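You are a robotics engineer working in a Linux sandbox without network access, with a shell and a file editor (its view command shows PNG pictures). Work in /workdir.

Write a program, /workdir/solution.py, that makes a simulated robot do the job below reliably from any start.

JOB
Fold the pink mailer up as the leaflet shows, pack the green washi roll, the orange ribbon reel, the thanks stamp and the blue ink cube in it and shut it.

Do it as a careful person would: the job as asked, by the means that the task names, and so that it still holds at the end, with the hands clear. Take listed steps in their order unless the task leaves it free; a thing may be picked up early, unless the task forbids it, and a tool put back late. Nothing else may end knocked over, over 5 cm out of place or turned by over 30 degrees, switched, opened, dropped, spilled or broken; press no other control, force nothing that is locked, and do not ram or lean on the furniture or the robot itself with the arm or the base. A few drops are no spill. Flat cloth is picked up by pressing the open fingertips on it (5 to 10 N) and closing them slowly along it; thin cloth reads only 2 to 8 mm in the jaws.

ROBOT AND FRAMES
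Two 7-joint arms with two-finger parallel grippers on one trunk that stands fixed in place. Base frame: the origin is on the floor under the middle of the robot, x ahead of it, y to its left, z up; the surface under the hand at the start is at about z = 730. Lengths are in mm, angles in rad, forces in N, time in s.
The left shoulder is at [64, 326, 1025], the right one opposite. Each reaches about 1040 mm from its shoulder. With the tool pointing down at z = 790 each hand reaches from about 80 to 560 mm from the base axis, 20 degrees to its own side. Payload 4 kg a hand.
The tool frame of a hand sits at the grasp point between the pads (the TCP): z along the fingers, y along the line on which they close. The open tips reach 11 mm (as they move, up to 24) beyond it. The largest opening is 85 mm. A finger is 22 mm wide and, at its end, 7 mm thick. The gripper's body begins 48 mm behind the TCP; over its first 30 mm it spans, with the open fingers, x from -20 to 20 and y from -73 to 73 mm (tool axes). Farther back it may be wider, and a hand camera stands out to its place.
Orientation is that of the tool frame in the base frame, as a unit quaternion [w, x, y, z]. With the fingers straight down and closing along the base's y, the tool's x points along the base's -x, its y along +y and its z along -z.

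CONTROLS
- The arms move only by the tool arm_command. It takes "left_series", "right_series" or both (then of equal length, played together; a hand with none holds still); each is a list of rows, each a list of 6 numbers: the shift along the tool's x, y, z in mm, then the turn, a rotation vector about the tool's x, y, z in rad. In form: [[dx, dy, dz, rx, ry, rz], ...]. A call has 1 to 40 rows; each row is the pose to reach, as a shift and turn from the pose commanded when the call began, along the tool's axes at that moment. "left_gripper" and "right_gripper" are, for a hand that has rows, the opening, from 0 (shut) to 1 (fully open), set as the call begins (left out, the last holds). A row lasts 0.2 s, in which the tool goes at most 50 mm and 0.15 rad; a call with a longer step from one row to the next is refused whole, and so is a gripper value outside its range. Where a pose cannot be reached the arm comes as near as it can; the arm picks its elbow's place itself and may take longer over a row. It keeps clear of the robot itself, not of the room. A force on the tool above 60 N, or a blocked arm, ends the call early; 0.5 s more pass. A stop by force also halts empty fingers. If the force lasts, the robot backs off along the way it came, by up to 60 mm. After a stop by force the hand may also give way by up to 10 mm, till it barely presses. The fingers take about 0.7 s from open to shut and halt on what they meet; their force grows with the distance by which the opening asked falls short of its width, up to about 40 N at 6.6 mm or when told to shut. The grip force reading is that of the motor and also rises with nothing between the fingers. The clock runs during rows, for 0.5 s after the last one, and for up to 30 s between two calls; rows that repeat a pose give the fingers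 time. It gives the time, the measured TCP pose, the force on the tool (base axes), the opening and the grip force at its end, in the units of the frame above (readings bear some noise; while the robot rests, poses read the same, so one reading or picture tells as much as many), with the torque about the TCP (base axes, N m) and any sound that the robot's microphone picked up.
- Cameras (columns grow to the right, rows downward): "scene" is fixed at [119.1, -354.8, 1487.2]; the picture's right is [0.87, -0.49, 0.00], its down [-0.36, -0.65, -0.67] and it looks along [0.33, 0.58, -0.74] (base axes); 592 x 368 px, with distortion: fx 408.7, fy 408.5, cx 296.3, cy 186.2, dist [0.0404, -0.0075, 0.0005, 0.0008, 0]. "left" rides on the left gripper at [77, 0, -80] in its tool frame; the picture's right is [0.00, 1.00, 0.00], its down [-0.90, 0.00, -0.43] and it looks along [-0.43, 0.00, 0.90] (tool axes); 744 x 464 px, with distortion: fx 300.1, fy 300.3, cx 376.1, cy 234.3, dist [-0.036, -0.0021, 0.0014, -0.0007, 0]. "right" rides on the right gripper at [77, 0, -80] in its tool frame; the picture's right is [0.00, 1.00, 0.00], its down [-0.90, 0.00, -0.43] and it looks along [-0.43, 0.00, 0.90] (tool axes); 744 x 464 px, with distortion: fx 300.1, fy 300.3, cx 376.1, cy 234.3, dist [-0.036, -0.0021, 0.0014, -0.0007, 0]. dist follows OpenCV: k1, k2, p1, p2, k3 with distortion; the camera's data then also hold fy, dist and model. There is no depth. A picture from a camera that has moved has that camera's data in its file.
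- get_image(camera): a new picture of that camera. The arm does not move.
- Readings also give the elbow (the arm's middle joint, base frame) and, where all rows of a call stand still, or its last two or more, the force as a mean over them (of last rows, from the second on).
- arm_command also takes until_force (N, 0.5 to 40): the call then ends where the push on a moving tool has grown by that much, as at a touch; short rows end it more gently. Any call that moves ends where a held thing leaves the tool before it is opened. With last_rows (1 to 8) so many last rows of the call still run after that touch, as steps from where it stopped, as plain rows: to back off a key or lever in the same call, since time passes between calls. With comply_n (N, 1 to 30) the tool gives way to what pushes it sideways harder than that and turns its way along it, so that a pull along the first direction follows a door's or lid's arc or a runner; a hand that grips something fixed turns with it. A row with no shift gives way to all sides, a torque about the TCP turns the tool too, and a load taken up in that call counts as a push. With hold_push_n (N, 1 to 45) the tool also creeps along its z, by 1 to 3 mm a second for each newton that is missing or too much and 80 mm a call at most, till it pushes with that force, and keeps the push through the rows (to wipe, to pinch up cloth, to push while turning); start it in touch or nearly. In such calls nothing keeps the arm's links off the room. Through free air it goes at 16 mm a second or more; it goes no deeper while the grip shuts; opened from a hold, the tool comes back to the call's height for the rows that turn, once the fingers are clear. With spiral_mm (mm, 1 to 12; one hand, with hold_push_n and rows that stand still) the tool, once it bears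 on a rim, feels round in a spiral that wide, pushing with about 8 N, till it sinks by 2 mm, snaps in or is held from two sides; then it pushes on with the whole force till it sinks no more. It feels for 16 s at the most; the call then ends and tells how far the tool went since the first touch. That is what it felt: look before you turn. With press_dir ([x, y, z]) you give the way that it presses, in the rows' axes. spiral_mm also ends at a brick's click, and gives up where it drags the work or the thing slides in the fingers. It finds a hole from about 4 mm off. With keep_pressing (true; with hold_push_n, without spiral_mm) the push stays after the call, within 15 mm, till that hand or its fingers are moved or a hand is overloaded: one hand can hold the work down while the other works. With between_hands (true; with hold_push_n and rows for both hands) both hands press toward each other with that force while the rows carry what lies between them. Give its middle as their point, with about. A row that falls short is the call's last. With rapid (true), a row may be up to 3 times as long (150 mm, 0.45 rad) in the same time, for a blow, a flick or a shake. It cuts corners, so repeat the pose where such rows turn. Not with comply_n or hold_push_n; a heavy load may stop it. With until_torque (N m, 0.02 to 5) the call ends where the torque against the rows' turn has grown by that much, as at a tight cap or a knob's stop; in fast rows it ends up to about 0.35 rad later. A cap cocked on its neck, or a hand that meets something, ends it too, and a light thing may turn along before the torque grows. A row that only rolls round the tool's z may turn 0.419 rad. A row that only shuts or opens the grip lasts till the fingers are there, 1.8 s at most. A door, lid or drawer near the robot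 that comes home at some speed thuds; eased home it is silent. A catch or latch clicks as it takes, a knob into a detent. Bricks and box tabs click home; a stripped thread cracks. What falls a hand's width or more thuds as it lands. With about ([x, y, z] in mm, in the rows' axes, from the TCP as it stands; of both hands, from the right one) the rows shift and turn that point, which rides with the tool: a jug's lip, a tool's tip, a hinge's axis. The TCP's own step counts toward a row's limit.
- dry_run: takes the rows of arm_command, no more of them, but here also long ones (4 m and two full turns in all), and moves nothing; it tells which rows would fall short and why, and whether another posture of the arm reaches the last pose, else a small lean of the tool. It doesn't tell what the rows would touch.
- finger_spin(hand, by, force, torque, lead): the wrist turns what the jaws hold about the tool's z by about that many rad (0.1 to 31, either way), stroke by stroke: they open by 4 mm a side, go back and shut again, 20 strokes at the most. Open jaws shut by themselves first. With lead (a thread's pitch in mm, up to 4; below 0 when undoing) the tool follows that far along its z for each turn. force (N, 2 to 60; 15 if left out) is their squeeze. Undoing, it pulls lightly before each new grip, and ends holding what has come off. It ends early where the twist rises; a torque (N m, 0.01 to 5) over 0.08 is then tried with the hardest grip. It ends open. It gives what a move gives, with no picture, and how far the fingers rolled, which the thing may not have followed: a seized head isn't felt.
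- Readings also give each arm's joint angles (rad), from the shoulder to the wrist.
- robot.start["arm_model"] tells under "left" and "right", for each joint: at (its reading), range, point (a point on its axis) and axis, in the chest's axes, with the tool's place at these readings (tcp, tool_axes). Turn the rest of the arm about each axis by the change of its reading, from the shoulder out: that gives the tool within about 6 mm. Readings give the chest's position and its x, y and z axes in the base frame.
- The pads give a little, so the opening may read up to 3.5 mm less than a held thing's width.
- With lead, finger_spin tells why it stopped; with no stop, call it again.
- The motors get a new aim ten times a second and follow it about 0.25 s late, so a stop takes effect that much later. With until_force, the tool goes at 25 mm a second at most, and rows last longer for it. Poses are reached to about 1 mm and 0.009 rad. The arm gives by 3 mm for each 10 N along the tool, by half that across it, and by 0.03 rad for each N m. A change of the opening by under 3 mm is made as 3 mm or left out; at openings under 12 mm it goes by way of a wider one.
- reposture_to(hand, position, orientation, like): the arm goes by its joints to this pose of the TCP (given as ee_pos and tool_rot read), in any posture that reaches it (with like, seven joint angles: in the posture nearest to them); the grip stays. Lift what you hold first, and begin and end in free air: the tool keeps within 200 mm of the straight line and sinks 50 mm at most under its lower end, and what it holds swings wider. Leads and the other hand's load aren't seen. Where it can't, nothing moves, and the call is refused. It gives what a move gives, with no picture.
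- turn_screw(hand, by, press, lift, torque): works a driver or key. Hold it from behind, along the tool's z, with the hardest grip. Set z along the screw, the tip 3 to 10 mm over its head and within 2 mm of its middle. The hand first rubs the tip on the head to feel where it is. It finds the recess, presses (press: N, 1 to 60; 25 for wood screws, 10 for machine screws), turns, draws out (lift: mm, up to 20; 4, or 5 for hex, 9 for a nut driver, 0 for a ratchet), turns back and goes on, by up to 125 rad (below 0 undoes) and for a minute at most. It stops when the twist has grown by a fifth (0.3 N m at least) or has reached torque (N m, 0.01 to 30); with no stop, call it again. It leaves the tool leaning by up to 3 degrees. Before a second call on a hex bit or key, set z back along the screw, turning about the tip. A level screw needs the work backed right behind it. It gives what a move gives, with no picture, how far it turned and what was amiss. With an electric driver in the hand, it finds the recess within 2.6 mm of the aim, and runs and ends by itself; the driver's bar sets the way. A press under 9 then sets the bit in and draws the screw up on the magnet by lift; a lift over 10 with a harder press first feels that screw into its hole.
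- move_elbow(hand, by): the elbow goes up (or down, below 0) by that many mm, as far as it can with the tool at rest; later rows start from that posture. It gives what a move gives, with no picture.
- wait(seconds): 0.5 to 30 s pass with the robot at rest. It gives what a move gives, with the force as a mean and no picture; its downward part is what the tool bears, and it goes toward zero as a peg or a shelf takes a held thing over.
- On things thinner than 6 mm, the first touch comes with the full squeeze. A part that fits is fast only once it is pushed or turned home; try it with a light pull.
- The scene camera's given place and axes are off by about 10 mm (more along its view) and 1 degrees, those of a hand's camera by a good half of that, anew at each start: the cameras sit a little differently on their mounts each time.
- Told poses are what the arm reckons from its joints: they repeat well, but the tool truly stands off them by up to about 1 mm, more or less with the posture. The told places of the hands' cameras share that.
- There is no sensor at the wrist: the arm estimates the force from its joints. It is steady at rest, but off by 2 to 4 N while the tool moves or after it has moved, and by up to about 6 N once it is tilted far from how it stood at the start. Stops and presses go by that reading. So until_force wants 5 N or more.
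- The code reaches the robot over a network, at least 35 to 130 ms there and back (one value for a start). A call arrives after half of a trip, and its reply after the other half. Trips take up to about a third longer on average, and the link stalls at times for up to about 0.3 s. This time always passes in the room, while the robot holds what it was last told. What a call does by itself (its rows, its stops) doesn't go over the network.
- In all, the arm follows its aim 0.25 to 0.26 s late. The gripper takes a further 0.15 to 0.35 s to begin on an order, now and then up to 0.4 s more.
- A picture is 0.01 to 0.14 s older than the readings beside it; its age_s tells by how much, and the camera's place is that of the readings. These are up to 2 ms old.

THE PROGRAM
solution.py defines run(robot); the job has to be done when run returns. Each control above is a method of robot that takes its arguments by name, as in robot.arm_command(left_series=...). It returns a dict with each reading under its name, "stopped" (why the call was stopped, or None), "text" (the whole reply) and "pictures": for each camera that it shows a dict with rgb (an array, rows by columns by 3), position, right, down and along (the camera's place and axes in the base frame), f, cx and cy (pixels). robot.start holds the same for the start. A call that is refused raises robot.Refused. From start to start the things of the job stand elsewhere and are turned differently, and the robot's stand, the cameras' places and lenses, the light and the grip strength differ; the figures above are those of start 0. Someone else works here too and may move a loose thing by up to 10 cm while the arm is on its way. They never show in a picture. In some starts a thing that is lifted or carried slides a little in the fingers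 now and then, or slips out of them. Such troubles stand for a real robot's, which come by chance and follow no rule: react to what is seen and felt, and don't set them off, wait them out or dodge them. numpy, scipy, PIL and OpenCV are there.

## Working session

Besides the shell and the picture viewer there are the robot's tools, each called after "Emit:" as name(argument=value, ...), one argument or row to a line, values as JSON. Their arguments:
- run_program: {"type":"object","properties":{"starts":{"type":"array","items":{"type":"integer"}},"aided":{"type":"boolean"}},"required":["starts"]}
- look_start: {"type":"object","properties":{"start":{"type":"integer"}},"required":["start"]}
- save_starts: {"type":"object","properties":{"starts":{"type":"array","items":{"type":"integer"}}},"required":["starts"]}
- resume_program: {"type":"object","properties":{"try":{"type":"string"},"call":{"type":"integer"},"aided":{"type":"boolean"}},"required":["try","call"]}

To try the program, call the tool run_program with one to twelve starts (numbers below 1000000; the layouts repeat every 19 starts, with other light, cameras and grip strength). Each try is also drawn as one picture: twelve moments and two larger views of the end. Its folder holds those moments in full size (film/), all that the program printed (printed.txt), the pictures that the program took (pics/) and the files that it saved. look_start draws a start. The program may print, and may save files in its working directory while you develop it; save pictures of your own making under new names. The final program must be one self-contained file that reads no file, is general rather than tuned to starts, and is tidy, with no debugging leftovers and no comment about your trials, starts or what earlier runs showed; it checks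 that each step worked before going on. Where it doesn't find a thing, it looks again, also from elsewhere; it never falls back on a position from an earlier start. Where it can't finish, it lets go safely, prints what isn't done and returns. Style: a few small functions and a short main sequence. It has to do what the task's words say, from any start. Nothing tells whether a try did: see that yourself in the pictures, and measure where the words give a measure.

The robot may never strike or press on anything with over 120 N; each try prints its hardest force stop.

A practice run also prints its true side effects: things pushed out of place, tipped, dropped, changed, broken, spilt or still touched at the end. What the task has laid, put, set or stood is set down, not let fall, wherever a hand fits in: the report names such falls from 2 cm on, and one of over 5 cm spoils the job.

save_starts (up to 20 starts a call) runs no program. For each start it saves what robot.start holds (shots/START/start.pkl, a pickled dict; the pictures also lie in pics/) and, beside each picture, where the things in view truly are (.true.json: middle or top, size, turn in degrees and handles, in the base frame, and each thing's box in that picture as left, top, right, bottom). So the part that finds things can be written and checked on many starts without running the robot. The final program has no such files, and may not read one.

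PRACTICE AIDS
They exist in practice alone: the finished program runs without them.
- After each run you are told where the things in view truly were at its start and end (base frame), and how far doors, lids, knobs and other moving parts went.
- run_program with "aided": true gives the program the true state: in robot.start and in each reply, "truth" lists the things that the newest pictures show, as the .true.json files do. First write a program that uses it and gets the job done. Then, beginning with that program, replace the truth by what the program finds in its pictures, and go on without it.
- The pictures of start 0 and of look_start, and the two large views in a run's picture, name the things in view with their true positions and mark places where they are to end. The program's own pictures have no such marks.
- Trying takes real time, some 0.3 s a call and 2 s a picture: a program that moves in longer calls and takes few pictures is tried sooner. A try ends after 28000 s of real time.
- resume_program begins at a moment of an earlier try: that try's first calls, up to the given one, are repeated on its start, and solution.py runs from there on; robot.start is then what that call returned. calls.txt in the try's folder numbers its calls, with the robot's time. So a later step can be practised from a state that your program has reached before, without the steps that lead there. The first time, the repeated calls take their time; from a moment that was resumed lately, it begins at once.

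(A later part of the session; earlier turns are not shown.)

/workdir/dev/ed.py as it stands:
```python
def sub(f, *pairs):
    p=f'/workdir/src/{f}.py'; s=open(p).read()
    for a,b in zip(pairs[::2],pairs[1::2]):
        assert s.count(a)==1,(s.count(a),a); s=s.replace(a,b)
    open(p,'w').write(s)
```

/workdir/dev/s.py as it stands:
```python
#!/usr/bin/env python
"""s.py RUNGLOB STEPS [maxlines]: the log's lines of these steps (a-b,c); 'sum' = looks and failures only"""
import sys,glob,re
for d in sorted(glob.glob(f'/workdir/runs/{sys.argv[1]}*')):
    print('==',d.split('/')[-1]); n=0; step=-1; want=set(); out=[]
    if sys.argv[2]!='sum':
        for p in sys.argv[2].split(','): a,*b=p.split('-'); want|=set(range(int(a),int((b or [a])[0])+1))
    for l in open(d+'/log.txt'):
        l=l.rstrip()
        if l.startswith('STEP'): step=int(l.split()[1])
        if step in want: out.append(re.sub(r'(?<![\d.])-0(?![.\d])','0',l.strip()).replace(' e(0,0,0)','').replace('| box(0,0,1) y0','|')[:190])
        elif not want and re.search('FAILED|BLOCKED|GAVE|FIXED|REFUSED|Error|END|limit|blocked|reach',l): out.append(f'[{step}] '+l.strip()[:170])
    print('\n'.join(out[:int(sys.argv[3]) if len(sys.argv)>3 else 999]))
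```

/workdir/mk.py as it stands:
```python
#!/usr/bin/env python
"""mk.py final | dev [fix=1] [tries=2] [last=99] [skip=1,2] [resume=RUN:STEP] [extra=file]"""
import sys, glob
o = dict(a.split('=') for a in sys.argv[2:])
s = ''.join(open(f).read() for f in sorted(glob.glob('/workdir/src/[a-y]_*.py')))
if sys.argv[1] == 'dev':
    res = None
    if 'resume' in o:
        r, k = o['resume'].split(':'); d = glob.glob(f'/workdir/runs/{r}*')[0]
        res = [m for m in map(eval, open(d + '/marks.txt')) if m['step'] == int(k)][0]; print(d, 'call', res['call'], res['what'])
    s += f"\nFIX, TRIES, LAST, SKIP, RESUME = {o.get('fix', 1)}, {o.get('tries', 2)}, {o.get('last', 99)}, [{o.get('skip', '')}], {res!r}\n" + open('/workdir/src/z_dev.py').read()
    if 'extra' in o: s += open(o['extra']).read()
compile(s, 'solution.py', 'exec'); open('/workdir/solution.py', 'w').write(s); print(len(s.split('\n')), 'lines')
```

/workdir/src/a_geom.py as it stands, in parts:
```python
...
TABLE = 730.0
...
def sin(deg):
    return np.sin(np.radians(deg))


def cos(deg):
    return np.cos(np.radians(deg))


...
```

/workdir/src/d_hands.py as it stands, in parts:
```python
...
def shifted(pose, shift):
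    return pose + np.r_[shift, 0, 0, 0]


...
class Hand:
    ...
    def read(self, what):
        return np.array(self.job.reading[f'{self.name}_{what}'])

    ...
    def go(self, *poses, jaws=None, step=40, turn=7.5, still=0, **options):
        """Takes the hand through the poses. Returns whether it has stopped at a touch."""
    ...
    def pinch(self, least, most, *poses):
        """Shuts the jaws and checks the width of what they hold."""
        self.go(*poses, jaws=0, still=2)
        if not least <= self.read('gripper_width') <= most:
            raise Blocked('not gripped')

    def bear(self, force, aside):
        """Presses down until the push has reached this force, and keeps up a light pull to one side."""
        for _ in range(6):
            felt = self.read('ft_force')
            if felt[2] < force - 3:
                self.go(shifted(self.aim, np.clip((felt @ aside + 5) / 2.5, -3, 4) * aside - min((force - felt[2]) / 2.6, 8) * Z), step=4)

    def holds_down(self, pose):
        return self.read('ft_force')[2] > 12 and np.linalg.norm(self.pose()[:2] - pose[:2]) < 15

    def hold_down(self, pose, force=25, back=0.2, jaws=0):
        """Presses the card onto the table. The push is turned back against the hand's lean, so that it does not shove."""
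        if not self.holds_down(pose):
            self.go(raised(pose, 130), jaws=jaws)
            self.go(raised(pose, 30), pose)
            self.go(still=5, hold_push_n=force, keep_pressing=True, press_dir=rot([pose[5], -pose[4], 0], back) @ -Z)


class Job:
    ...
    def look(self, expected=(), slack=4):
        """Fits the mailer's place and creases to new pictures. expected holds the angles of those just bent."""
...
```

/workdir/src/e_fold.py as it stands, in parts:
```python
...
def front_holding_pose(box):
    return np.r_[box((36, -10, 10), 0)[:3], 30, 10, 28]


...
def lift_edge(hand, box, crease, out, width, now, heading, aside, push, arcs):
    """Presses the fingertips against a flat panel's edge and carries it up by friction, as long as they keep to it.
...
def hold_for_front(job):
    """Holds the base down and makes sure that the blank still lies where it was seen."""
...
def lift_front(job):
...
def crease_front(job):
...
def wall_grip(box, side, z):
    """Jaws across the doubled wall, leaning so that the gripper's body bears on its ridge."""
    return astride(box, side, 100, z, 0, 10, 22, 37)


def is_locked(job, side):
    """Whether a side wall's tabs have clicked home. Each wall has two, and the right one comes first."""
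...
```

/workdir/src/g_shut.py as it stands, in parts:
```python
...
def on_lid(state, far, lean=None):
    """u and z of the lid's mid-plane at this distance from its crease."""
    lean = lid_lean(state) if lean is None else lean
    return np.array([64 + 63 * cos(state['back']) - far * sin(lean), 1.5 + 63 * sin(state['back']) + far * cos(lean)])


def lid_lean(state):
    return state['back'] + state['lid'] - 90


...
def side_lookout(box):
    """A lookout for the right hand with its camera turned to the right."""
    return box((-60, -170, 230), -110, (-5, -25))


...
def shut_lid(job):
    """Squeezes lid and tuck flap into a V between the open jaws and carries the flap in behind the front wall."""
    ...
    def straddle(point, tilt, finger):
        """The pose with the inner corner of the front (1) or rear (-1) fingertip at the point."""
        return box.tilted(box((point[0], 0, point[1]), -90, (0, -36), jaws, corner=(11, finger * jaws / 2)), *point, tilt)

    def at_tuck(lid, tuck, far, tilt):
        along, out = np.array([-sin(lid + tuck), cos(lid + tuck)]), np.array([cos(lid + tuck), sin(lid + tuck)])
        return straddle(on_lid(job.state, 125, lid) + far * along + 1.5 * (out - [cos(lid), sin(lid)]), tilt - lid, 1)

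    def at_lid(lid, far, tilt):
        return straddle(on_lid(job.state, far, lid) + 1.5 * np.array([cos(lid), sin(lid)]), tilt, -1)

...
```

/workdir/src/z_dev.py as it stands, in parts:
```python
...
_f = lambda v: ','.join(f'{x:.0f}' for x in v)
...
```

Emit:
resume_program(
  try="052_start5",
  call=143,
  aided=true,
)

```text
start 5: the program ran to its end; ended at 299 s after 10 calls; force stops 0; side effects: swap box left back ear is still touched; swap box right side is still touched; swap box right roll is still touched; swap box right inner is still touched; swap box left front ear is still touched; swap box left dust is still touched; picture: runs/056_start5/film.png
truly, at the start (base frame, mm): pink mailer middle [460.0, 176.0, 731.0], turned -98.0 degrees; green washi roll middle [417.0, -289.0, 743.0], turned -179.0 degrees; pink mailer inside top [464.0, 175.0, 733.0], turned -98.0 degrees; orange ribbon reel middle [500.0, -187.0, 743.0], turned -19.0 degrees; thanks stamp middle [503.0, -287.0, 743.0], turned 7.0 degrees; blue ink cube middle [414.0, -189.0, 743.0], turned -5.0 degrees; pink mailer right back ear middle [538.0, 41.0, 731.0], turned to 0.0 degrees (shut 90.0, open 0.0); pink mailer back wall middle [555.0, 163.0, 731.0], turned to -0.0 degrees (shut 90.0, open 0.0); pink mailer right outer wall middle [443.0, 47.0, 731.0], turned to 0.0 degrees (shut 90.0, open 0.0); pink mailer right lid wing middle [635.0, 41.0, 731.0], turned to 0.0 degrees (shut 90.0, open 0.0); pink mailer lid middle [648.0, 151.0, 731.0], turned to -0.0 degrees (shut 90.0, open 0.0); pink mailer right wall top middle [439.0, 12.0, 731.0], turned to 0.0 degrees (shut 90.0, open 0.0); teal t-shirt middle [688.0, -349.0, 763.0], its own corners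 (two of the hem, then the upper outer ends) [[609.0, -297.0, 732.0], [784.0, -276.0, 735.0], [755.0, -345.0, 731.0], [667.0, -353.0, 731.0]], the middle of its top edge [752.0, -366.0, 732.0], 18% lying open; bamboo tray middle [458.0, -238.0, 737.0], turned 1.0 degrees; pink mailer right inner wall middle [434.0, -22.0, 731.0], turned to 0.0 degrees (shut 90.0, open 0.0); pink mailer right front ear middle [351.0, 66.0, 731.0], turned to -0.0 degrees (shut 90.0, open 0.0)
truly, at the end (base frame, mm): pink mailer middle [415.0, 311.0, 731.0], turned -88.0 degrees; green washi roll middle [417.0, -289.0, 743.0], turned -179.0 degrees; pink mailer inside top [419.0, 311.0, 733.0], turned -88.0 degrees; orange ribbon reel middle [500.0, -187.0, 743.0], turned -19.0 degrees; thanks stamp middle [503.0, -287.0, 743.0], turned 7.0 degrees; blue ink cube middle [414.0, -189.0, 743.0], turned -5.0 degrees; pink mailer right outer wall middle [418.0, 213.0, 763.0], turned to 89.6 degrees (shut 90.0, open 0.0); pink mailer right wall top middle [418.0, 216.0, 795.0], turned to 89.3 degrees (shut 90.0, open 0.0); pink mailer right front ear middle [383.0, 215.0, 761.0], turned to 89.6 degrees (shut 90.0, open 0.0); pink mailer left front ear middle [377.0, 405.0, 761.0], turned to 90.9 degrees (shut 90.0, open 0.0); pink mailer left back ear middle [447.0, 409.0, 762.0], turned to 86.7 degrees (shut 90.0, open 0.0); pink mailer left outer wall middle [411.0, 439.0, 742.0], turned to 19.4 degrees (shut 90.0, open 0.0); pink mailer left inner wall middle [410.0, 481.0, 785.0], turned to 59.2 degrees (shut 90.0, open 0.0); pink mailer left wall top middle [410.0, 472.0, 754.0], turned to 0.3 degrees (shut 90.0, open 0.0); pink mailer left lid wing middle [475.0, 424.0, 858.0],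 turned to 0.0 degrees (shut 90.0, open 0.0); pink mailer back wall middle [479.0, 313.0, 763.0], turned to 90.1 degrees (shut 90.0, open 0.0)
truly, parts that move: pink mailer right back ear turns from 90 (shut) to 0 (open) degrees: 0 at the start, 0 to 0 on the way, 0 at the end; pink mailer back wall turns from 90 (shut) to 0 (open) degrees: -0 at the start, -0 to 90.1 on the way, 90.1 at the end; pink mailer right outer wall turns from 90 (shut) to 0 (open) degrees: 0 at the start, 0 to 90.5 on the way, 89.6 at the end; pink mailer right lid wing turns from 90 (shut) to 0 (open) degrees: 0 at the start, 0 to 0 on the way, 0 at the end; pink mailer lid turns from 90 (shut) to 0 (open) degrees: -0 at the start, -0 to -0 on the way, -0 at the end; pink mailer right wall top turns from 90 (shut) to 0 (open) degrees: 0 at the start, 0 to 89.3 on the way, 89.3 at the end; pink mailer right inner wall turns from 90 (shut) to 0 (open) degrees: 0 at the start, 0 to 124.7 on the way, 91.2 at the end; pink mailer right front ear turns from 90 (shut) to 0 (open) degrees: -0 at the start, -0 to 90 on the way, 89.6 at the end
j7 O90.5 T57.3 tab(91.42,4.2) w9.2 g28 F(-2,-4,8) z28.7 c0
   O90.4 T58.6 tab(91.45,4.1) w9.2 g28 F(-7,-9,28) z28.3 c0
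   O90.4 T59.4 tab(91.51,4.0) w9.2 g28 F(-6,-6,32) z28.0 c0
   O90.4 T60.0 tab(91.47,4.0) w9.2 g29 F(-6,-1,36) z27.8 c0
   O90.4 T60.4 tab(91.45,3.9) w9.6 g30 F(-6,-1,37) z25.6 c0
   O90.4 T60.8 tab(91.43,3.9) w9.6 g31 F(-5,-1,38) z22.6 c0
   O90.0 T69.2 tab(91.46,3.0) w9.6 g9 F(-5,-1,37) z16.6 c0
   O89.9 T70.0 tab(91.42,2.9) w10.0 g9 F(-6,-0,41) z16.3 c0
   O89.9 T70.7 tab(91.40,2.8) w10.0 g10 F(-6,-1,47) z16.0 c0
   O89.6 T89.2 tab(91.44,0.6) w10.0 g10 F(-7,0,51) z14.0 c2
```

```bash
cd /workdir && cat > tmp/x1.py <<'E'
def variant(job, hand, box, side, outward):
    hand.go(wall_grip(box, side, 24), jaws=9, still=2)
    idle = hand.read('ft_force')
    hand.go(wall_grip(box, side, 11), step=5)
    for _ in range(10):
        f = hand.read('ft_force') - idle
        if job.clicks or f[2] > 48: break
        hand.go(hand.aim + np.r_[-3 * Z + (.4 + np.clip(f @ outward / 2.5, -3, 3)) * outward, 0, -outward[:2]], step=4)
E
cat tmp/x_base.py tmp/x1.py > tmp/x.py; ./mk.py dev fix=0 resume=052_start5:13 extra=tmp/x.py
```

```text
/workdir/runs/052_start5 call 124 lock the right wall
1199 lines
```

Emit:
resume_program(
  try="052_start5",
  call=143,
  aided=true,
)

```text
start 5: the program ran to its end; ended at 297 s after 8 calls; force stops 0; side effects: swap box left front ear is still touched; swap box left back ear is still touched; swap box right side is still touched; swap box right roll is still touched; swap box right inner is still touched; picture: runs/057_start5/film.png
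truly, at the start (base frame, mm): pink mailer middle [460.0, 176.0, 731.0], turned -98.0 degrees; green washi roll middle [417.0, -289.0, 743.0], turned -179.0 degrees; pink mailer inside top [464.0, 175.0, 733.0], turned -98.0 degrees; orange ribbon reel middle [500.0, -187.0, 743.0], turned -19.0 degrees; thanks stamp middle [503.0, -287.0, 743.0], turned 7.0 degrees; blue ink cube middle [414.0, -189.0, 743.0], turned -5.0 degrees; pink mailer right back ear middle [538.0, 41.0, 731.0], turned to 0.0 degrees (shut 90.0, open 0.0); pink mailer back wall middle [555.0, 163.0, 731.0], turned to -0.0 degrees (shut 90.0, open 0.0); pink mailer right outer wall middle [443.0, 47.0, 731.0], turned to 0.0 degrees (shut 90.0, open 0.0); pink mailer right lid wing middle [635.0, 41.0, 731.0], turned to 0.0 degrees (shut 90.0, open 0.0); pink mailer lid middle [648.0, 151.0, 731.0], turned to -0.0 degrees (shut 90.0, open 0.0); pink mailer right wall top middle [439.0, 12.0, 731.0], turned to 0.0 degrees (shut 90.0, open 0.0); teal t-shirt middle [688.0, -349.0, 763.0], its own corners (two of the hem, then the upper outer ends) [[609.0, -297.0, 732.0], [784.0, -276.0, 735.0], [755.0, -345.0, 731.0], [667.0, -353.0, 731.0]], the middle of its top edge [752.0, -366.0, 732.0], 18% lying open; bamboo tray middle [458.0, -238.0, 737.0], turned 1.0 degrees; pink mailer right inner wall middle [434.0, -22.0, 731.0], turned to 0.0 degrees (shut 90.0, open 0.0); pink mailer right front ear middle [351.0, 66.0, 731.0], turned to -0.0 degrees (shut 90.0, open 0.0)
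truly, at the end (base frame, mm): pink mailer middle [415.0, 312.0, 731.0], turned -88.0 degrees; green washi roll middle [417.0, -289.0, 743.0], turned -179.0 degrees; pink mailer inside top [419.0, 312.0, 733.0], turned -88.0 degrees; orange ribbon reel middle [500.0, -187.0, 743.0], turned -19.0 degrees; thanks stamp middle [503.0, -287.0, 743.0], turned 7.0 degrees; blue ink cube middle [414.0, -189.0, 743.0], turned -5.0 degrees; pink mailer right outer wall middle [418.0, 214.0, 763.0], turned to 90.4 degrees (shut 90.0, open 0.0); pink mailer right wall top middle [418.0, 217.0, 795.0], turned to 85.0 degrees (shut 90.0, open 0.0); pink mailer right front ear middle [383.0, 216.0, 762.0], turned to 90.0 degrees (shut 90.0, open 0.0); pink mailer left front ear middle [377.0, 405.0, 762.0], turned to 90.7 degrees (shut 90.0, open 0.0); pink mailer left back ear middle [448.0, 409.0, 762.0], turned to 86.6 degrees (shut 90.0, open 0.0); pink mailer left outer wall middle [411.0, 440.0, 742.0], turned to 19.4 degrees (shut 90.0, open 0.0); pink mailer left inner wall middle [410.0, 482.0, 785.0], turned to 59.2 degrees (shut 90.0, open 0.0); pink mailer left wall top middle [410.0, 473.0, 754.0], turned to 0.3 degrees (shut 90.0, open 0.0); pink mailer left lid wing middle [477.0, 424.0, 858.0], turned to 0.0 degrees (shut 90.0, open 0.0); pink mailer back wall middle [480.0, 313.0, 763.0], turned to 89.0 degrees (shut 90.0, open 0.0)
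truly, parts that move: pink mailer right back ear turns from 90 (shut) to 0 (open) degrees: 0 at the start, 0 to 0 on the way, 0 at the end; pink mailer back wall turns from 90 (shut) to 0 (open) degrees: -0 at the start, -0 to 89 on the way, 89 at the end; pink mailer right outer wall turns from 90 (shut) to 0 (open) degrees: 0 at the start, 0 to 90.5 on the way, 90.4 at the end; pink mailer right lid wing turns from 90 (shut) to 0 (open) degrees: 0 at the start, 0 to 0 on the way, 0 at the end; pink mailer lid turns from 90 (shut) to 0 (open) degrees: -0 at the start, -0 to -0 on the way, -0 at the end; pink mailer right wall top turns from 90 (shut) to 0 (open) degrees: 0 at the start, 0 to 85 on the way, 85 at the end; pink mailer right inner wall turns from 90 (shut) to 0 (open) degrees: 0 at the start, 0 to 124.7 on the way, 95.6 at the end; pink mailer right front ear turns from 90 (shut) to 0 (open) degrees: -0 at the start, -0 to 90.1 on the way, 90 at the end
j9 O90.5 T53.9 tab(89.52,4.6) w10.7 g14 F(-1,-3,3) z25.7 c0
   O90.4 T55.8 tab(89.40,4.4) w10.7 g5 F(-2,-6,12) z18.4 c0
   O90.4 T58.1 tab(90.36,4.2) w10.0 g3 F(-2,-5,15) z18.0 c0
   O90.4 T65.0 tab(90.75,3.4) w10.0 g3 F(-4,-6,19) z16.7 c0
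   O90.4 T66.0 tab(91.37,3.3) w9.6 g2 F(-5,-8,24) z16.4 c0
   O90.3 T66.6 tab(91.45,3.2) w10.0 g2 F(-5,-7,26) z16.2 c0
   stop O90.4 T61.8 tab(91.48,3.8) w9.6 g2 F(-2,-5,4) z16.7 c0
   O90.4 T84.8 tab(91.48,1.1) w11.1 g5 F(-5,-6,30) z14.6 c2
```

```bash
cd /workdir
python - <<'E'
import sys; sys.path.insert(0,'dev')
from ed import sub
sub('d_hands', '''    def bear(self, force, aside):
        """Presses down until the push has reached this force, and keeps up a light pull to one side."""
        for _ in range(6):
            felt = self.read('ft_force')
            if felt[2] < force - 3:
                self.go(shifted(self.aim, np.clip((felt @ aside + 5) / 2.5, -3, 4) * aside - min((force - felt[2]) / 2.6, 8) * Z), step=4)

''', '')
sub('e_fold', '''def snap_wall(job, side):
    """Rolls the inner wall over, squeezes it to the outer wall and presses its tabs into their slots."""
''', '''def press_tabs(job, side):
    """Bears on the wall's ridge harder and harder, rolling inward so that the inner fingertip guides the tabs into their slots."""
    box, hand, outward = job.box, job.hands[side], job.box.turn @ (side * Y)
    hand.go(wall_grip(box, side, 24), jaws=9, still=2)
    idle = hand.read('ft_force')
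    hand.go(wall_grip(box, side, 11), step=5)
    for count in range(14):
        felt = hand.read('ft_force') - idle
        if felt[2] > (35 if is_locked(job, side) else 46):
            break
        hand.go(hand.aim + np.r_[np.clip(felt @ outward / 2.5 + .4, -3, 3) * outward - 3 * Z, 0, -outward[:2] * (count < 6)], step=4)
    hand.go(wall_grip(box, side, 19), step=8)


def snap_wall(job, side):
    """Rolls the inner wall over, squeezes it to the outer wall and presses it home."""
''', '''    outward = box.turn @ (side * Y)
    hand.go(wall_grip(box, side, 24), jaws=9, still=2)
    hand.go(shifted(wall_grip(box, side, 10), 2 * outward), step=5)
    hand.bear(36, outward)
    for jaws, force in ((0, 46), (13, 42), (0, 50), (9, 46), (0, 50), (13, 50)):
        if not is_locked(job, side):
            hand.go(jaws=jaws, still=2)
            hand.go(still=1)
            hand.bear(force, outward)
    hand.go(wall_grip(box, side, 19), step=8)
''', '''    for _ in range(3):
        if not is_locked(job, side):
            hand.pinch(7, 14, wall_grip(box, side, 27))
            press_tabs(job, side)
''', '''    hand.pinch(7, 14, wall_grip(box, side, 27))
    for _ in range(3):''', '''    for _ in range(3):''',
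'''    """Presses the fingertips against a flat panel's edge and carries it up by friction, as long as they keep to it.
''', '''    """Presses the fingertips against a flat panel's edge and carries it up by friction. Returns whether they kept to it.
''',
'''            hand.go(*arc, hold_push_n=push, press_dir=box.turn @ (-out * cos(slant) - Z * sin(slant)))
''', '''            hand.go(*arc, hold_push_n=push, press_dir=box.turn @ (-out * cos(slant) - Z * sin(slant)))
    return np.linalg.norm(hand.pose()[:3] - start[:3]) < 35
''',
'''    """Holds the base down and makes sure that the blank still lies where it was seen."""
    pose = front_holding_pose(job.box)
    if not job.left.holds_down(pose):
        job.left.hold_down(pose, 28, back=0)
        job.look()
        if not job.left.holds_down(front_holding_pose(job.box)):
''', '''    """Holds the base down, braced against a push from the front, and makes sure that the blank still lies where it was seen."""
    hand, pose, ahead = job.left, front_holding_pose(job.box), job.box.turn @ X
    if not hand.holds_down(pose):
        hand.hold_down(pose, 28, back=0)
        hand.go(shifted(hand.aim, (hand.read('ft_force') @ ahead - 6) / 1.6 * ahead), step=3, still=2,
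                hold_push_n=28, keep_pressing=True, press_dir=-Z)
        job.look()
        if not hand.holds_down(front_holding_pose(job.box)):
''',
'''    lift_edge(hand, box, np.array([-64, -30, 0]), -X, 62.5, job.state['front'], 90, 15, 17, [(0, 57, 20)])
''', '''    kept = lift_edge(hand, box, np.array([-64, -30, 0]), -X, 62.5, job.state['front'], 90, 15, 20, [(0, 57, 20)])
''', '''    job.look({'front': 25})
''', '''    job.look({'front': 25 if kept else 3})
''', '''def crease_front(job):
    hold_for_front(job)
''', '''def crease_front(job):
    if job.state['front'] < 15 and not lift_front(job):
        return False
    hold_for_front(job)
''')
sub('g_shut', '''    box, left, right, lean, jaws = job.box, job.left, job.right, lid_lean(job.state), 37
''', '''    box, left, right, lean = job.box, job.left, job.right, lid_lean(job.state)
''', '''    def straddle(point, tilt, finger):''', '''    def straddle(point, tilt, finger, jaws=37):''',
'''    def at_lid(lid, far, tilt):
        return straddle(on_lid(job.state, far, lid) + 1.5 * np.array([cos(lid), sin(lid)]), tilt, -1)
''', '''    def at_lid(lid, far, tilt, jaws=37):
        return straddle(on_lid(job.state, far, lid) + 1.5 * np.array([cos(lid), sin(lid)]), tilt, -1, jaws)
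''', '''at_tuck(lean, 35, 42, 8), jaws=jaws)''', '''at_tuck(lean, 35, 42, 8), jaws=37)''',
'''    right.go(at_lid(93, 103, -10), step=10)
    pressed = right.pose()[2] < at_lid(86, 103, -10)[2]
''', '''    right.go(at_lid(80, 103, -10), at_lid(80, 103, -5, 57), jaws=57, step=6, still=1)
    right.go(at_lid(90, 103, -5, 57), step=5, until_force=12)
''', '''def shut_lid(job):''', '''def tuck_in(job):''',
'''    job.look({'lid': 90}, slack=10)
    return pressed and job.state['lid'] > 72
''', '''    job.look({'lid': 88}, slack=10)
    return job.state['lid'] > 68


def press_lid(job):
    """Presses the lid's front edge home."""
    box, hand = job.box, job.right

    def tips(z):
        return box((-45, 0, z), -110, (0, -15))

    hand.go(tips(140), tips(100), jaws=0)
    hand.go(tips(58), step=4, until_force=12)
    home = hand.pose()[2] < TABLE + 72
    hand.go(tips(110), side_lookout(box))
    job.look({'lid': 90})
    return home and job.state['lid'] > 81
''')
sub('h_run', "('shut the lid', shut_lid)]", "('tuck the flap in', tuck_in),\n         ('press the lid shut', press_lid)]")
sub('z_dev', '''+ (f" w{self.read''', '''+ (f" H({_f(o.read('ft_force') @ B.turn)})" if (o := job.hands[-self.side]).read('ft_force')[2] > 12 else '') + (f" w{self.read''')
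E
./mk.py dev fix=0 tries=3 last=2; sed -n '/^def snap_wall/,/^def lock_right/p' src/e_fold.py
```

```text
1195 lines
def snap_wall(job, side):
    """Rolls the inner wall over, squeezes it to the outer wall and presses it home."""
    box, hand, name = job.box, job.hands[side], HAND[side]
    rolled = [astride(box, side, 100, z, lean, 44, 22, pitch) for z, lean, pitch in ((42, 35, 18), (36, 25, 24), (32, 15, 30), (28, 0, 37))]
    if hand.go(astride(box, side, *behind_outer(90), 50, 44, 20, 12), *rolled, step=12, turn=5, until_force=30):
        raise Blocked('the inner wall has not rolled over')
    for jaws in (32, 22, 14):
        hand.go(astride(box, side, 100, 27, 0, jaws, 22, 37), jaws=jaws, still=1)
    for _ in range(3):
        if not is_locked(job, side):
            hand.pinch(7, 14, wall_grip(box, side, 27))
            press_tabs(job, side)
    hand.go(jaws=22 if is_locked(job, side) else 70, still=2)
    hand.go(*[astride(box, side, 99.5, z, 0, 10, u, pitch) for z, u, pitch in ((30, 8, 25), (85, -5, 10))], job.lookout(side))
    if not is_locked(job, side):
        job.state.update({name + '_outer': 48, name + '_top': 15, name + '_inner': 80})


def lock_right(job):
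```

Emit:
run_program(
  starts=[1],
  aided=true,
)

```text
start 1: the program ran to its end; ended at 58 s after 31 calls; force stops 0; side effects: swap box is still touched; picture: runs/058_start1/film.png
truly, at the start (base frame, mm): pink mailer middle [462.0, 262.0, 731.0], turned -88.0 degrees; green washi roll middle [425.0, -50.0, 743.0], turned 96.0 degrees; pink mailer inside top [466.0, 262.0, 733.0], turned -88.0 degrees; orange ribbon reel middle [533.0, -125.0, 743.0], turned -104.0 degrees; thanks stamp middle [434.0, -135.0, 743.0], turned -78.0 degrees; blue ink cube middle [524.0, -39.0, 743.0], turned -90.0 degrees; pink mailer left back ear middle [552.0, 389.0, 731.0], turned to 0.0 degrees (shut 90.0, open 0.0); pink mailer left outer wall middle [458.0, 392.0, 731.0], turned to 0.0 degrees (shut 90.0, open 0.0); pink mailer back wall middle [558.0, 265.0, 731.0], turned to -0.0 degrees (shut 90.0, open 0.0); pink mailer left wall top middle [457.0, 427.0, 731.0], turned to 0.0 degrees (shut 90.0, open 0.0); bamboo tray middle [479.0, -87.0, 737.0], turned -84.0 degrees; pink mailer left lid wing middle [649.0, 379.0, 731.0], turned to 0.0 degrees (shut 90.0, open 0.0); pink mailer left inner wall middle [456.0, 461.0, 731.0], turned to 0.0 degrees (shut 90.0, open 0.0); pink mailer lid middle [652.0, 268.0, 731.0], turned to -0.0 degrees (shut 90.0, open 0.0); pink mailer left front ear middle [364.0, 382.0, 731.0], turned to -0.0 degrees (shut 90.0, open 0.0); pink mailer front wall middle [367.0, 259.0, 731.0], turned to 0.0 degrees (shut 90.0, open 0.0)
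truly, at the end (base frame, mm): pink mailer middle [465.0, 262.0, 731.0], turned -88.0 degrees; green washi roll middle [425.0, -50.0, 743.0], turned 96.0 degrees; pink mailer inside top [469.0, 263.0, 733.0], turned -88.0 degrees; orange ribbon reel middle [533.0, -125.0, 743.0], turned -104.0 degrees; thanks stamp middle [434.0, -135.0, 743.0], turned -78.0 degrees; blue ink cube middle [524.0, -39.0, 743.0], turned -90.0 degrees; pink mailer back wall middle [561.0, 266.0, 731.0], turned to 0.0 degrees (shut 90.0, open 0.0); pink mailer front wall middle [387.0, 259.0, 759.0], turned to 63.7 degrees (shut 90.0, open 0.0); pink mailer right front ear middle [393.0, 136.0, 759.0], turned to 0.0 degrees (shut 90.0, open 0.0); pink mailer left back ear middle [554.0, 390.0, 732.0], turned to 0.0 degrees (shut 90.0, open 0.0); pink mailer left outer wall middle [459.0, 392.0, 731.0], turned to 0.0 degrees (shut 90.0, open 0.0); pink mailer right back ear middle [564.0, 143.0, 732.0], turned to 0.0 degrees (shut 90.0, open 0.0); pink mailer right outer wall middle [470.0, 132.0, 731.0], turned to 0.0 degrees (shut 90.0, open 0.0); pink mailer lid middle [654.0, 270.0, 732.0], turned to -0.0 degrees (shut 90.0, open 0.0); pink mailer left front ear middle [382.0, 383.0, 759.0], turned to -0.0 degrees (shut 90.0, open 0.0); pink mailer left wall top middle [458.0, 427.0, 732.0], turned to -0.0 degrees (shut 90.0, open 0.0)
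truly, parts that move: pink mailer left back ear turns from 90 (shut) to 0 (open) degrees: 0 at the start, 0 to 0 on the way, 0 at the end; pink mailer left outer wall turns from 90 (shut) to 0 (open) degrees: 0 at the start, 0 to 0 on the way, 0 at the end; pink mailer back wall turns from 90 (shut) to 0 (open) degrees: -0 at the start, -0 to -0 on the way, 0 at the end; pink mailer left wall top turns from 90 (shut) to 0 (open) degrees: 0 at the start, 0 to 0 on the way, -0 at the end; pink mailer left lid wing turns from 90 (shut) to 0 (open) degrees: 0 at the start, 0 to 0 on the way, 0 at the end; pink mailer left inner wall turns from 90 (shut) to 0 (open) degrees: 0 at the start, 0 to 0 on the way, 0 at the end; pink mailer lid turns from 90 (shut) to 0 (open) degrees: -0 at the start, -0 to -0 on the way, -0 at the end; pink mailer left front ear turns from 90 (shut) to 0 (open) degrees: -0 at the start, -0 to -0 on the way, -0 at the end
END
```

```bash
cd /workdir && python dev/s.py 058_start1 1-2; ./mk.py dev fix=0 tries=3 resume=052_start10:23
```

```text
== 058_start1
STEP 1 lift the front wall try 1 t=30 real=51
15 t34 l(36,-10,130;30) F(1,-2,-2) |
16 t35 l(36,-10,10;30) F(1,-3,-1) |
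17 t37 l(36,-11,7;30) e(0,-1,-3) F(-7,-1,28) |
18 t38 l(36,-10,6;30) e(4,0,9) F(6,-3,28) |
LOOK 20 n=[70, 68] at(461.9,260.8,1.9)  err(-0.1,-1.2,-0.1)
21 t40 r(-143,-30,110;92) e(-1,0,0) F(0,0,1) H(6,-3,28) | box(0,1,1) y0
22 t43 r(-132,-30,3;92) e(-7,0,4) F(-9,-2,9) H(6,-2,28) | box(0,1,1) y0
23 t44 r(-131,-30,3;92) e(-6,0,4) F(-19,-5,12) H(6,-3,27) | box(0,1,1) y0
24 t49 r(-87,-30,61;92) e(18,0,5) F(-10,-5,13) H(10,-2,27) | box(3,1,1) y0 F=69
25 t51 r(-151,-30,83;92) e(1,-2,-3) F(1,1,0) H(10,-2,28) | box(3,1,1) y0 F=31
LOOK 27 n=[68, 44] at(464.9,260.9,2.3) F=31 err(-0.1,-1.1,0.3)
STEP 2 fold the front wall try 1 t=51 real=101
28 t56 r(-47,-44,33;92) e(-4,1,1) F(-4,-1,2) H(10,-2,28) | box(0,1,1) y0 F=129
29 t57 r(-127,-45,110;92) e(-1,0,0) F(-1,0,0) H(9,-2,28) | box(0,1,1) y0 F=64
LOOK 31 n=[68, 84] at(465.1,260.6,2.4) F=63 err(0.1,-1.4,0.4)
END t=57 real=120
/workdir/runs/052_start10 call 299 shut the lid
1195 lines
```

Emit:
resume_program(
  try="052_start10",
  call=299,
  aided=true,
)

```text
start 10: the program ran to its end; ended at 637 s after 18 calls; force stops 0; side effects: none; picture: runs/059_start10/film.png
truly, at the start (base frame, mm): pink mailer middle [436.0, 158.0, 731.0], turned -109.0 degrees; green washi roll middle [335.0, -298.0, 743.0], turned -175.0 degrees; pink mailer inside top [440.0, 157.0, 733.0], turned -109.0 degrees; orange ribbon reel middle [412.0, -191.0, 743.0], turned -15.0 degrees; thanks stamp middle [421.0, -291.0, 743.0], turned 11.0 degrees; blue ink cube middle [327.0, -198.0, 743.0], turned -1.0 degrees; teal t-shirt middle [638.0, -399.0, 763.0], its own corners (two of the hem, then the upper outer ends) [[559.0, -347.0, 732.0], [734.0, -326.0, 735.0], [705.0, -395.0, 731.0], [617.0, -403.0, 731.0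]], the middle of its top edge [702.0, -416.0, 732.0], 18% lying open; pink mailer back wall middle [527.0, 127.0, 731.0], turned to -0.0 degrees (shut 90.0, open 0.0); pink mailer lid middle [615.0, 96.0, 731.0], turned to -0.0 degrees (shut 90.0, open 0.0); pink mailer right back ear middle [485.0, 10.0, 731.0], turned to 0.0 degrees (shut 90.0, open 0.0); pink mailer right lid wing middle [580.0, -9.0, 731.0], turned to 0.0 degrees (shut 90.0, open 0.0); pink mailer right outer wall middle [394.0, 35.0, 731.0], turned to 0.0 degrees (shut 90.0, open 0.0); pink mailer left back ear middle [566.0, 244.0, 731.0], turned to 0.0 degrees (shut 90.0, open 0.0); pink mailer left lid wing middle [653.0, 200.0, 731.0], turned to 0.0 degrees (shut 90.0, open 0.0); pink mailer tuck flap middle [701.0, 66.0, 731.0], turned to -0.0 degrees (shut 90.0, open 0.0); pink mailer right wall top middle [382.0, 2.0, 731.0], turned to 0.0 degrees (shut 90.0, open 0.0)
truly, at the end (base frame, mm): pink mailer middle [450.0, 204.0, 731.0], turned -89.0 degrees; pink mailer left wall top middle [449.0, 299.0, 795.0], turned to 83.9 degrees (shut 90.0, open 0.0); pink mailer left outer wall middle [449.0, 302.0, 763.0], turned to 89.6 degrees (shut 90.0, open 0.0); pink mailer left lid wing middle [449.0, 289.0, 769.0], turned to 95.4 degrees (shut 90.0, open 0.0); pink mailer left inner wall middle [449.0, 295.0, 764.0], turned to 95.4 degrees (shut 90.0, open 0.0); pink mailer right wall top middle [452.0, 109.0, 795.0], turned to 81.0 degrees (shut 90.0, open 0.0); pink mailer lid middle [451.0, 204.0, 792.0], turned to 91.1 degrees (shut 90.0, open 0.0); pink mailer right lid wing middle [452.0, 119.0, 769.0], turned to 94.3 degrees (shut 90.0, open 0.0); pink mailer right outer wall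 middle [452.0, 105.0, 763.0], turned to 89.6 degrees (shut 90.0, open 0.0); pink mailer right inner wall middle [452.0, 112.0, 765.0], turned to 98.3 degrees (shut 90.0, open 0.0); pink mailer front wall middle [386.0, 203.0, 763.0], turned to 89.3 degrees (shut 90.0, open 0.0); pink mailer tuck flap middle [389.0, 203.0, 762.0], turned to 88.5 degrees (shut 90.0, open 0.0); pink mailer back wall middle [514.0, 205.0, 763.0], turned to 91.1 degrees (shut 90.0, open 0.0); bamboo tray middle [374.0, -245.0, 737.0], turned 5.0 degrees
truly, parts that move: pink mailer back wall turns from 90 (shut) to 0 (open) degrees: -0 at the start, -0.1 to 135.7 on the way, 91.1 at the end; pink mailer lid turns from 90 (shut) to 0 (open) degrees: -0 at the start, -0.8 to 91.1 on the way, 91.1 at the end; pink mailer right back ear turns from 90 (shut) to 0 (open) degrees: 0 at the start, -1.4 to 137 on the way, 89.6 at the end; pink mailer right lid wing turns from 90 (shut) to 0 (open) degrees: 0 at the start, 0 to 172 on the way, 94.3 at the end; pink mailer right outer wall turns from 90 (shut) to 0 (open) degrees: 0 at the start, 0 to 90.5 on the way, 89.6 at the end; pink mailer left back ear turns from 90 (shut) to 0 (open) degrees: 0 at the start, -1.4 to 136.9 on the way, 89.6 at the end; pink mailer left lid wing turns from 90 (shut) to 0 (open) degrees: 0 at the start, -0.6 to 172 on the way, 95.4 at the end; pink mailer tuck flap turns from 90 (shut) to 0 (open) degrees: -0 at the start, -0 to 123.7 on the way, 88.5 at the end
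END
```

```bash
cd /workdir && python dev/s.py 059_start10 23-24 | cut -c1-135
```

```text
== 059_start10
STEP 23 tuck the flap in try 1 t=592 real=0
300 t593 l(-28,98,36;180) e(0,-1,0) F(1,0,-2) w30 | box(-1,3,1) y0 F=90 B=90 lid=3 tuck=50 LFe=90 LBe=90 Lo=90 Lt=84 Li=95 Lw=95 RFe=90
301 t595 l(-30,171,190;182) e(-1,1,0) F(0,1,0) w30 | box(-1,3,1) y0
302 t602 l(72,6,31;-8) e(0,-1,1) F(2,1,-1) w60 | box(-1,3,1) y0
303 t605 r(44,11,226;-90) e(0,1,0) F(1,0,1) w37 | box(-1,3,1) y0
304 t607 r(40,10,164;-100) e(-1,0,2) F(-3,0,6) w37 | box(-1,3,1) y0 lid=7 tuck=120
305 t612 r(-33,9,87;-78) e(-1,-1,0) F(-2,0,4) w38 | box(0,1,1) y1 lid=69 tuck=124 cube(33,31,12;91,t0) stamp(29,-32,12;-178,t0) roll(-2
306 t614 r(-54,11,88;-86) e(0,1,2) F(2,0,3) w39 | box(-15,3,1) y1 lid=74 tuck=110 cube(19,34,12;91,t0) stamp(13,-31,12;-179,t0) roll(-4
307 t616 r(-64,13,86;-88) e(0,1,2) F(0,0,4) w58 | box(-18,4,1) y1 tuck=101 cube(16,36,12;91,t0) stamp(11,-30,12;-179,t0) roll(-45,54,12
308 t617 r(-66,12,67;-88) e(0,0,1) F(-2,-1,5) w58 | box(-18,4,1) y1 lid=88 tuck=92
309 t620 r(-59,-169,231;-110) e(1,1,1) F(-1,0,2) w58 | box(-18,4,1) y1
310 t627 l(-29,170,190;182) F(1,-1,-2) w60 | box(-18,4,1) y1
LOOK 312 n=[152, 148] at(448.7,205.0,0.5) lid=97 err(-1.3,1.0,-0.5) lid+9
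STEP 24 press the lid shut try 1 t=627 real=69
313 t631 r(-45,0,100;-109) F(0,0,4) | box(1,-1,1) y0
314 t634 r(-46,1,64;-109) e(-1,1,6) F(-2,-2,11) | box(1,-1,1) y0 lid=91 tuck=88
315 t636 r(-60,-170,231;-109) e(0,0,1) F(0,-1,2) | box(1,-1,1) y0
LOOK 317 n=[192, 168] at(450.4,204.4,1.2) lid=85 err(0.4,0.4,0.2) lid-6
END t=636 real=85
```

```bash
cd /workdir && ./mk.py dev fix=0 tries=3
```

```text
1195 lines
```

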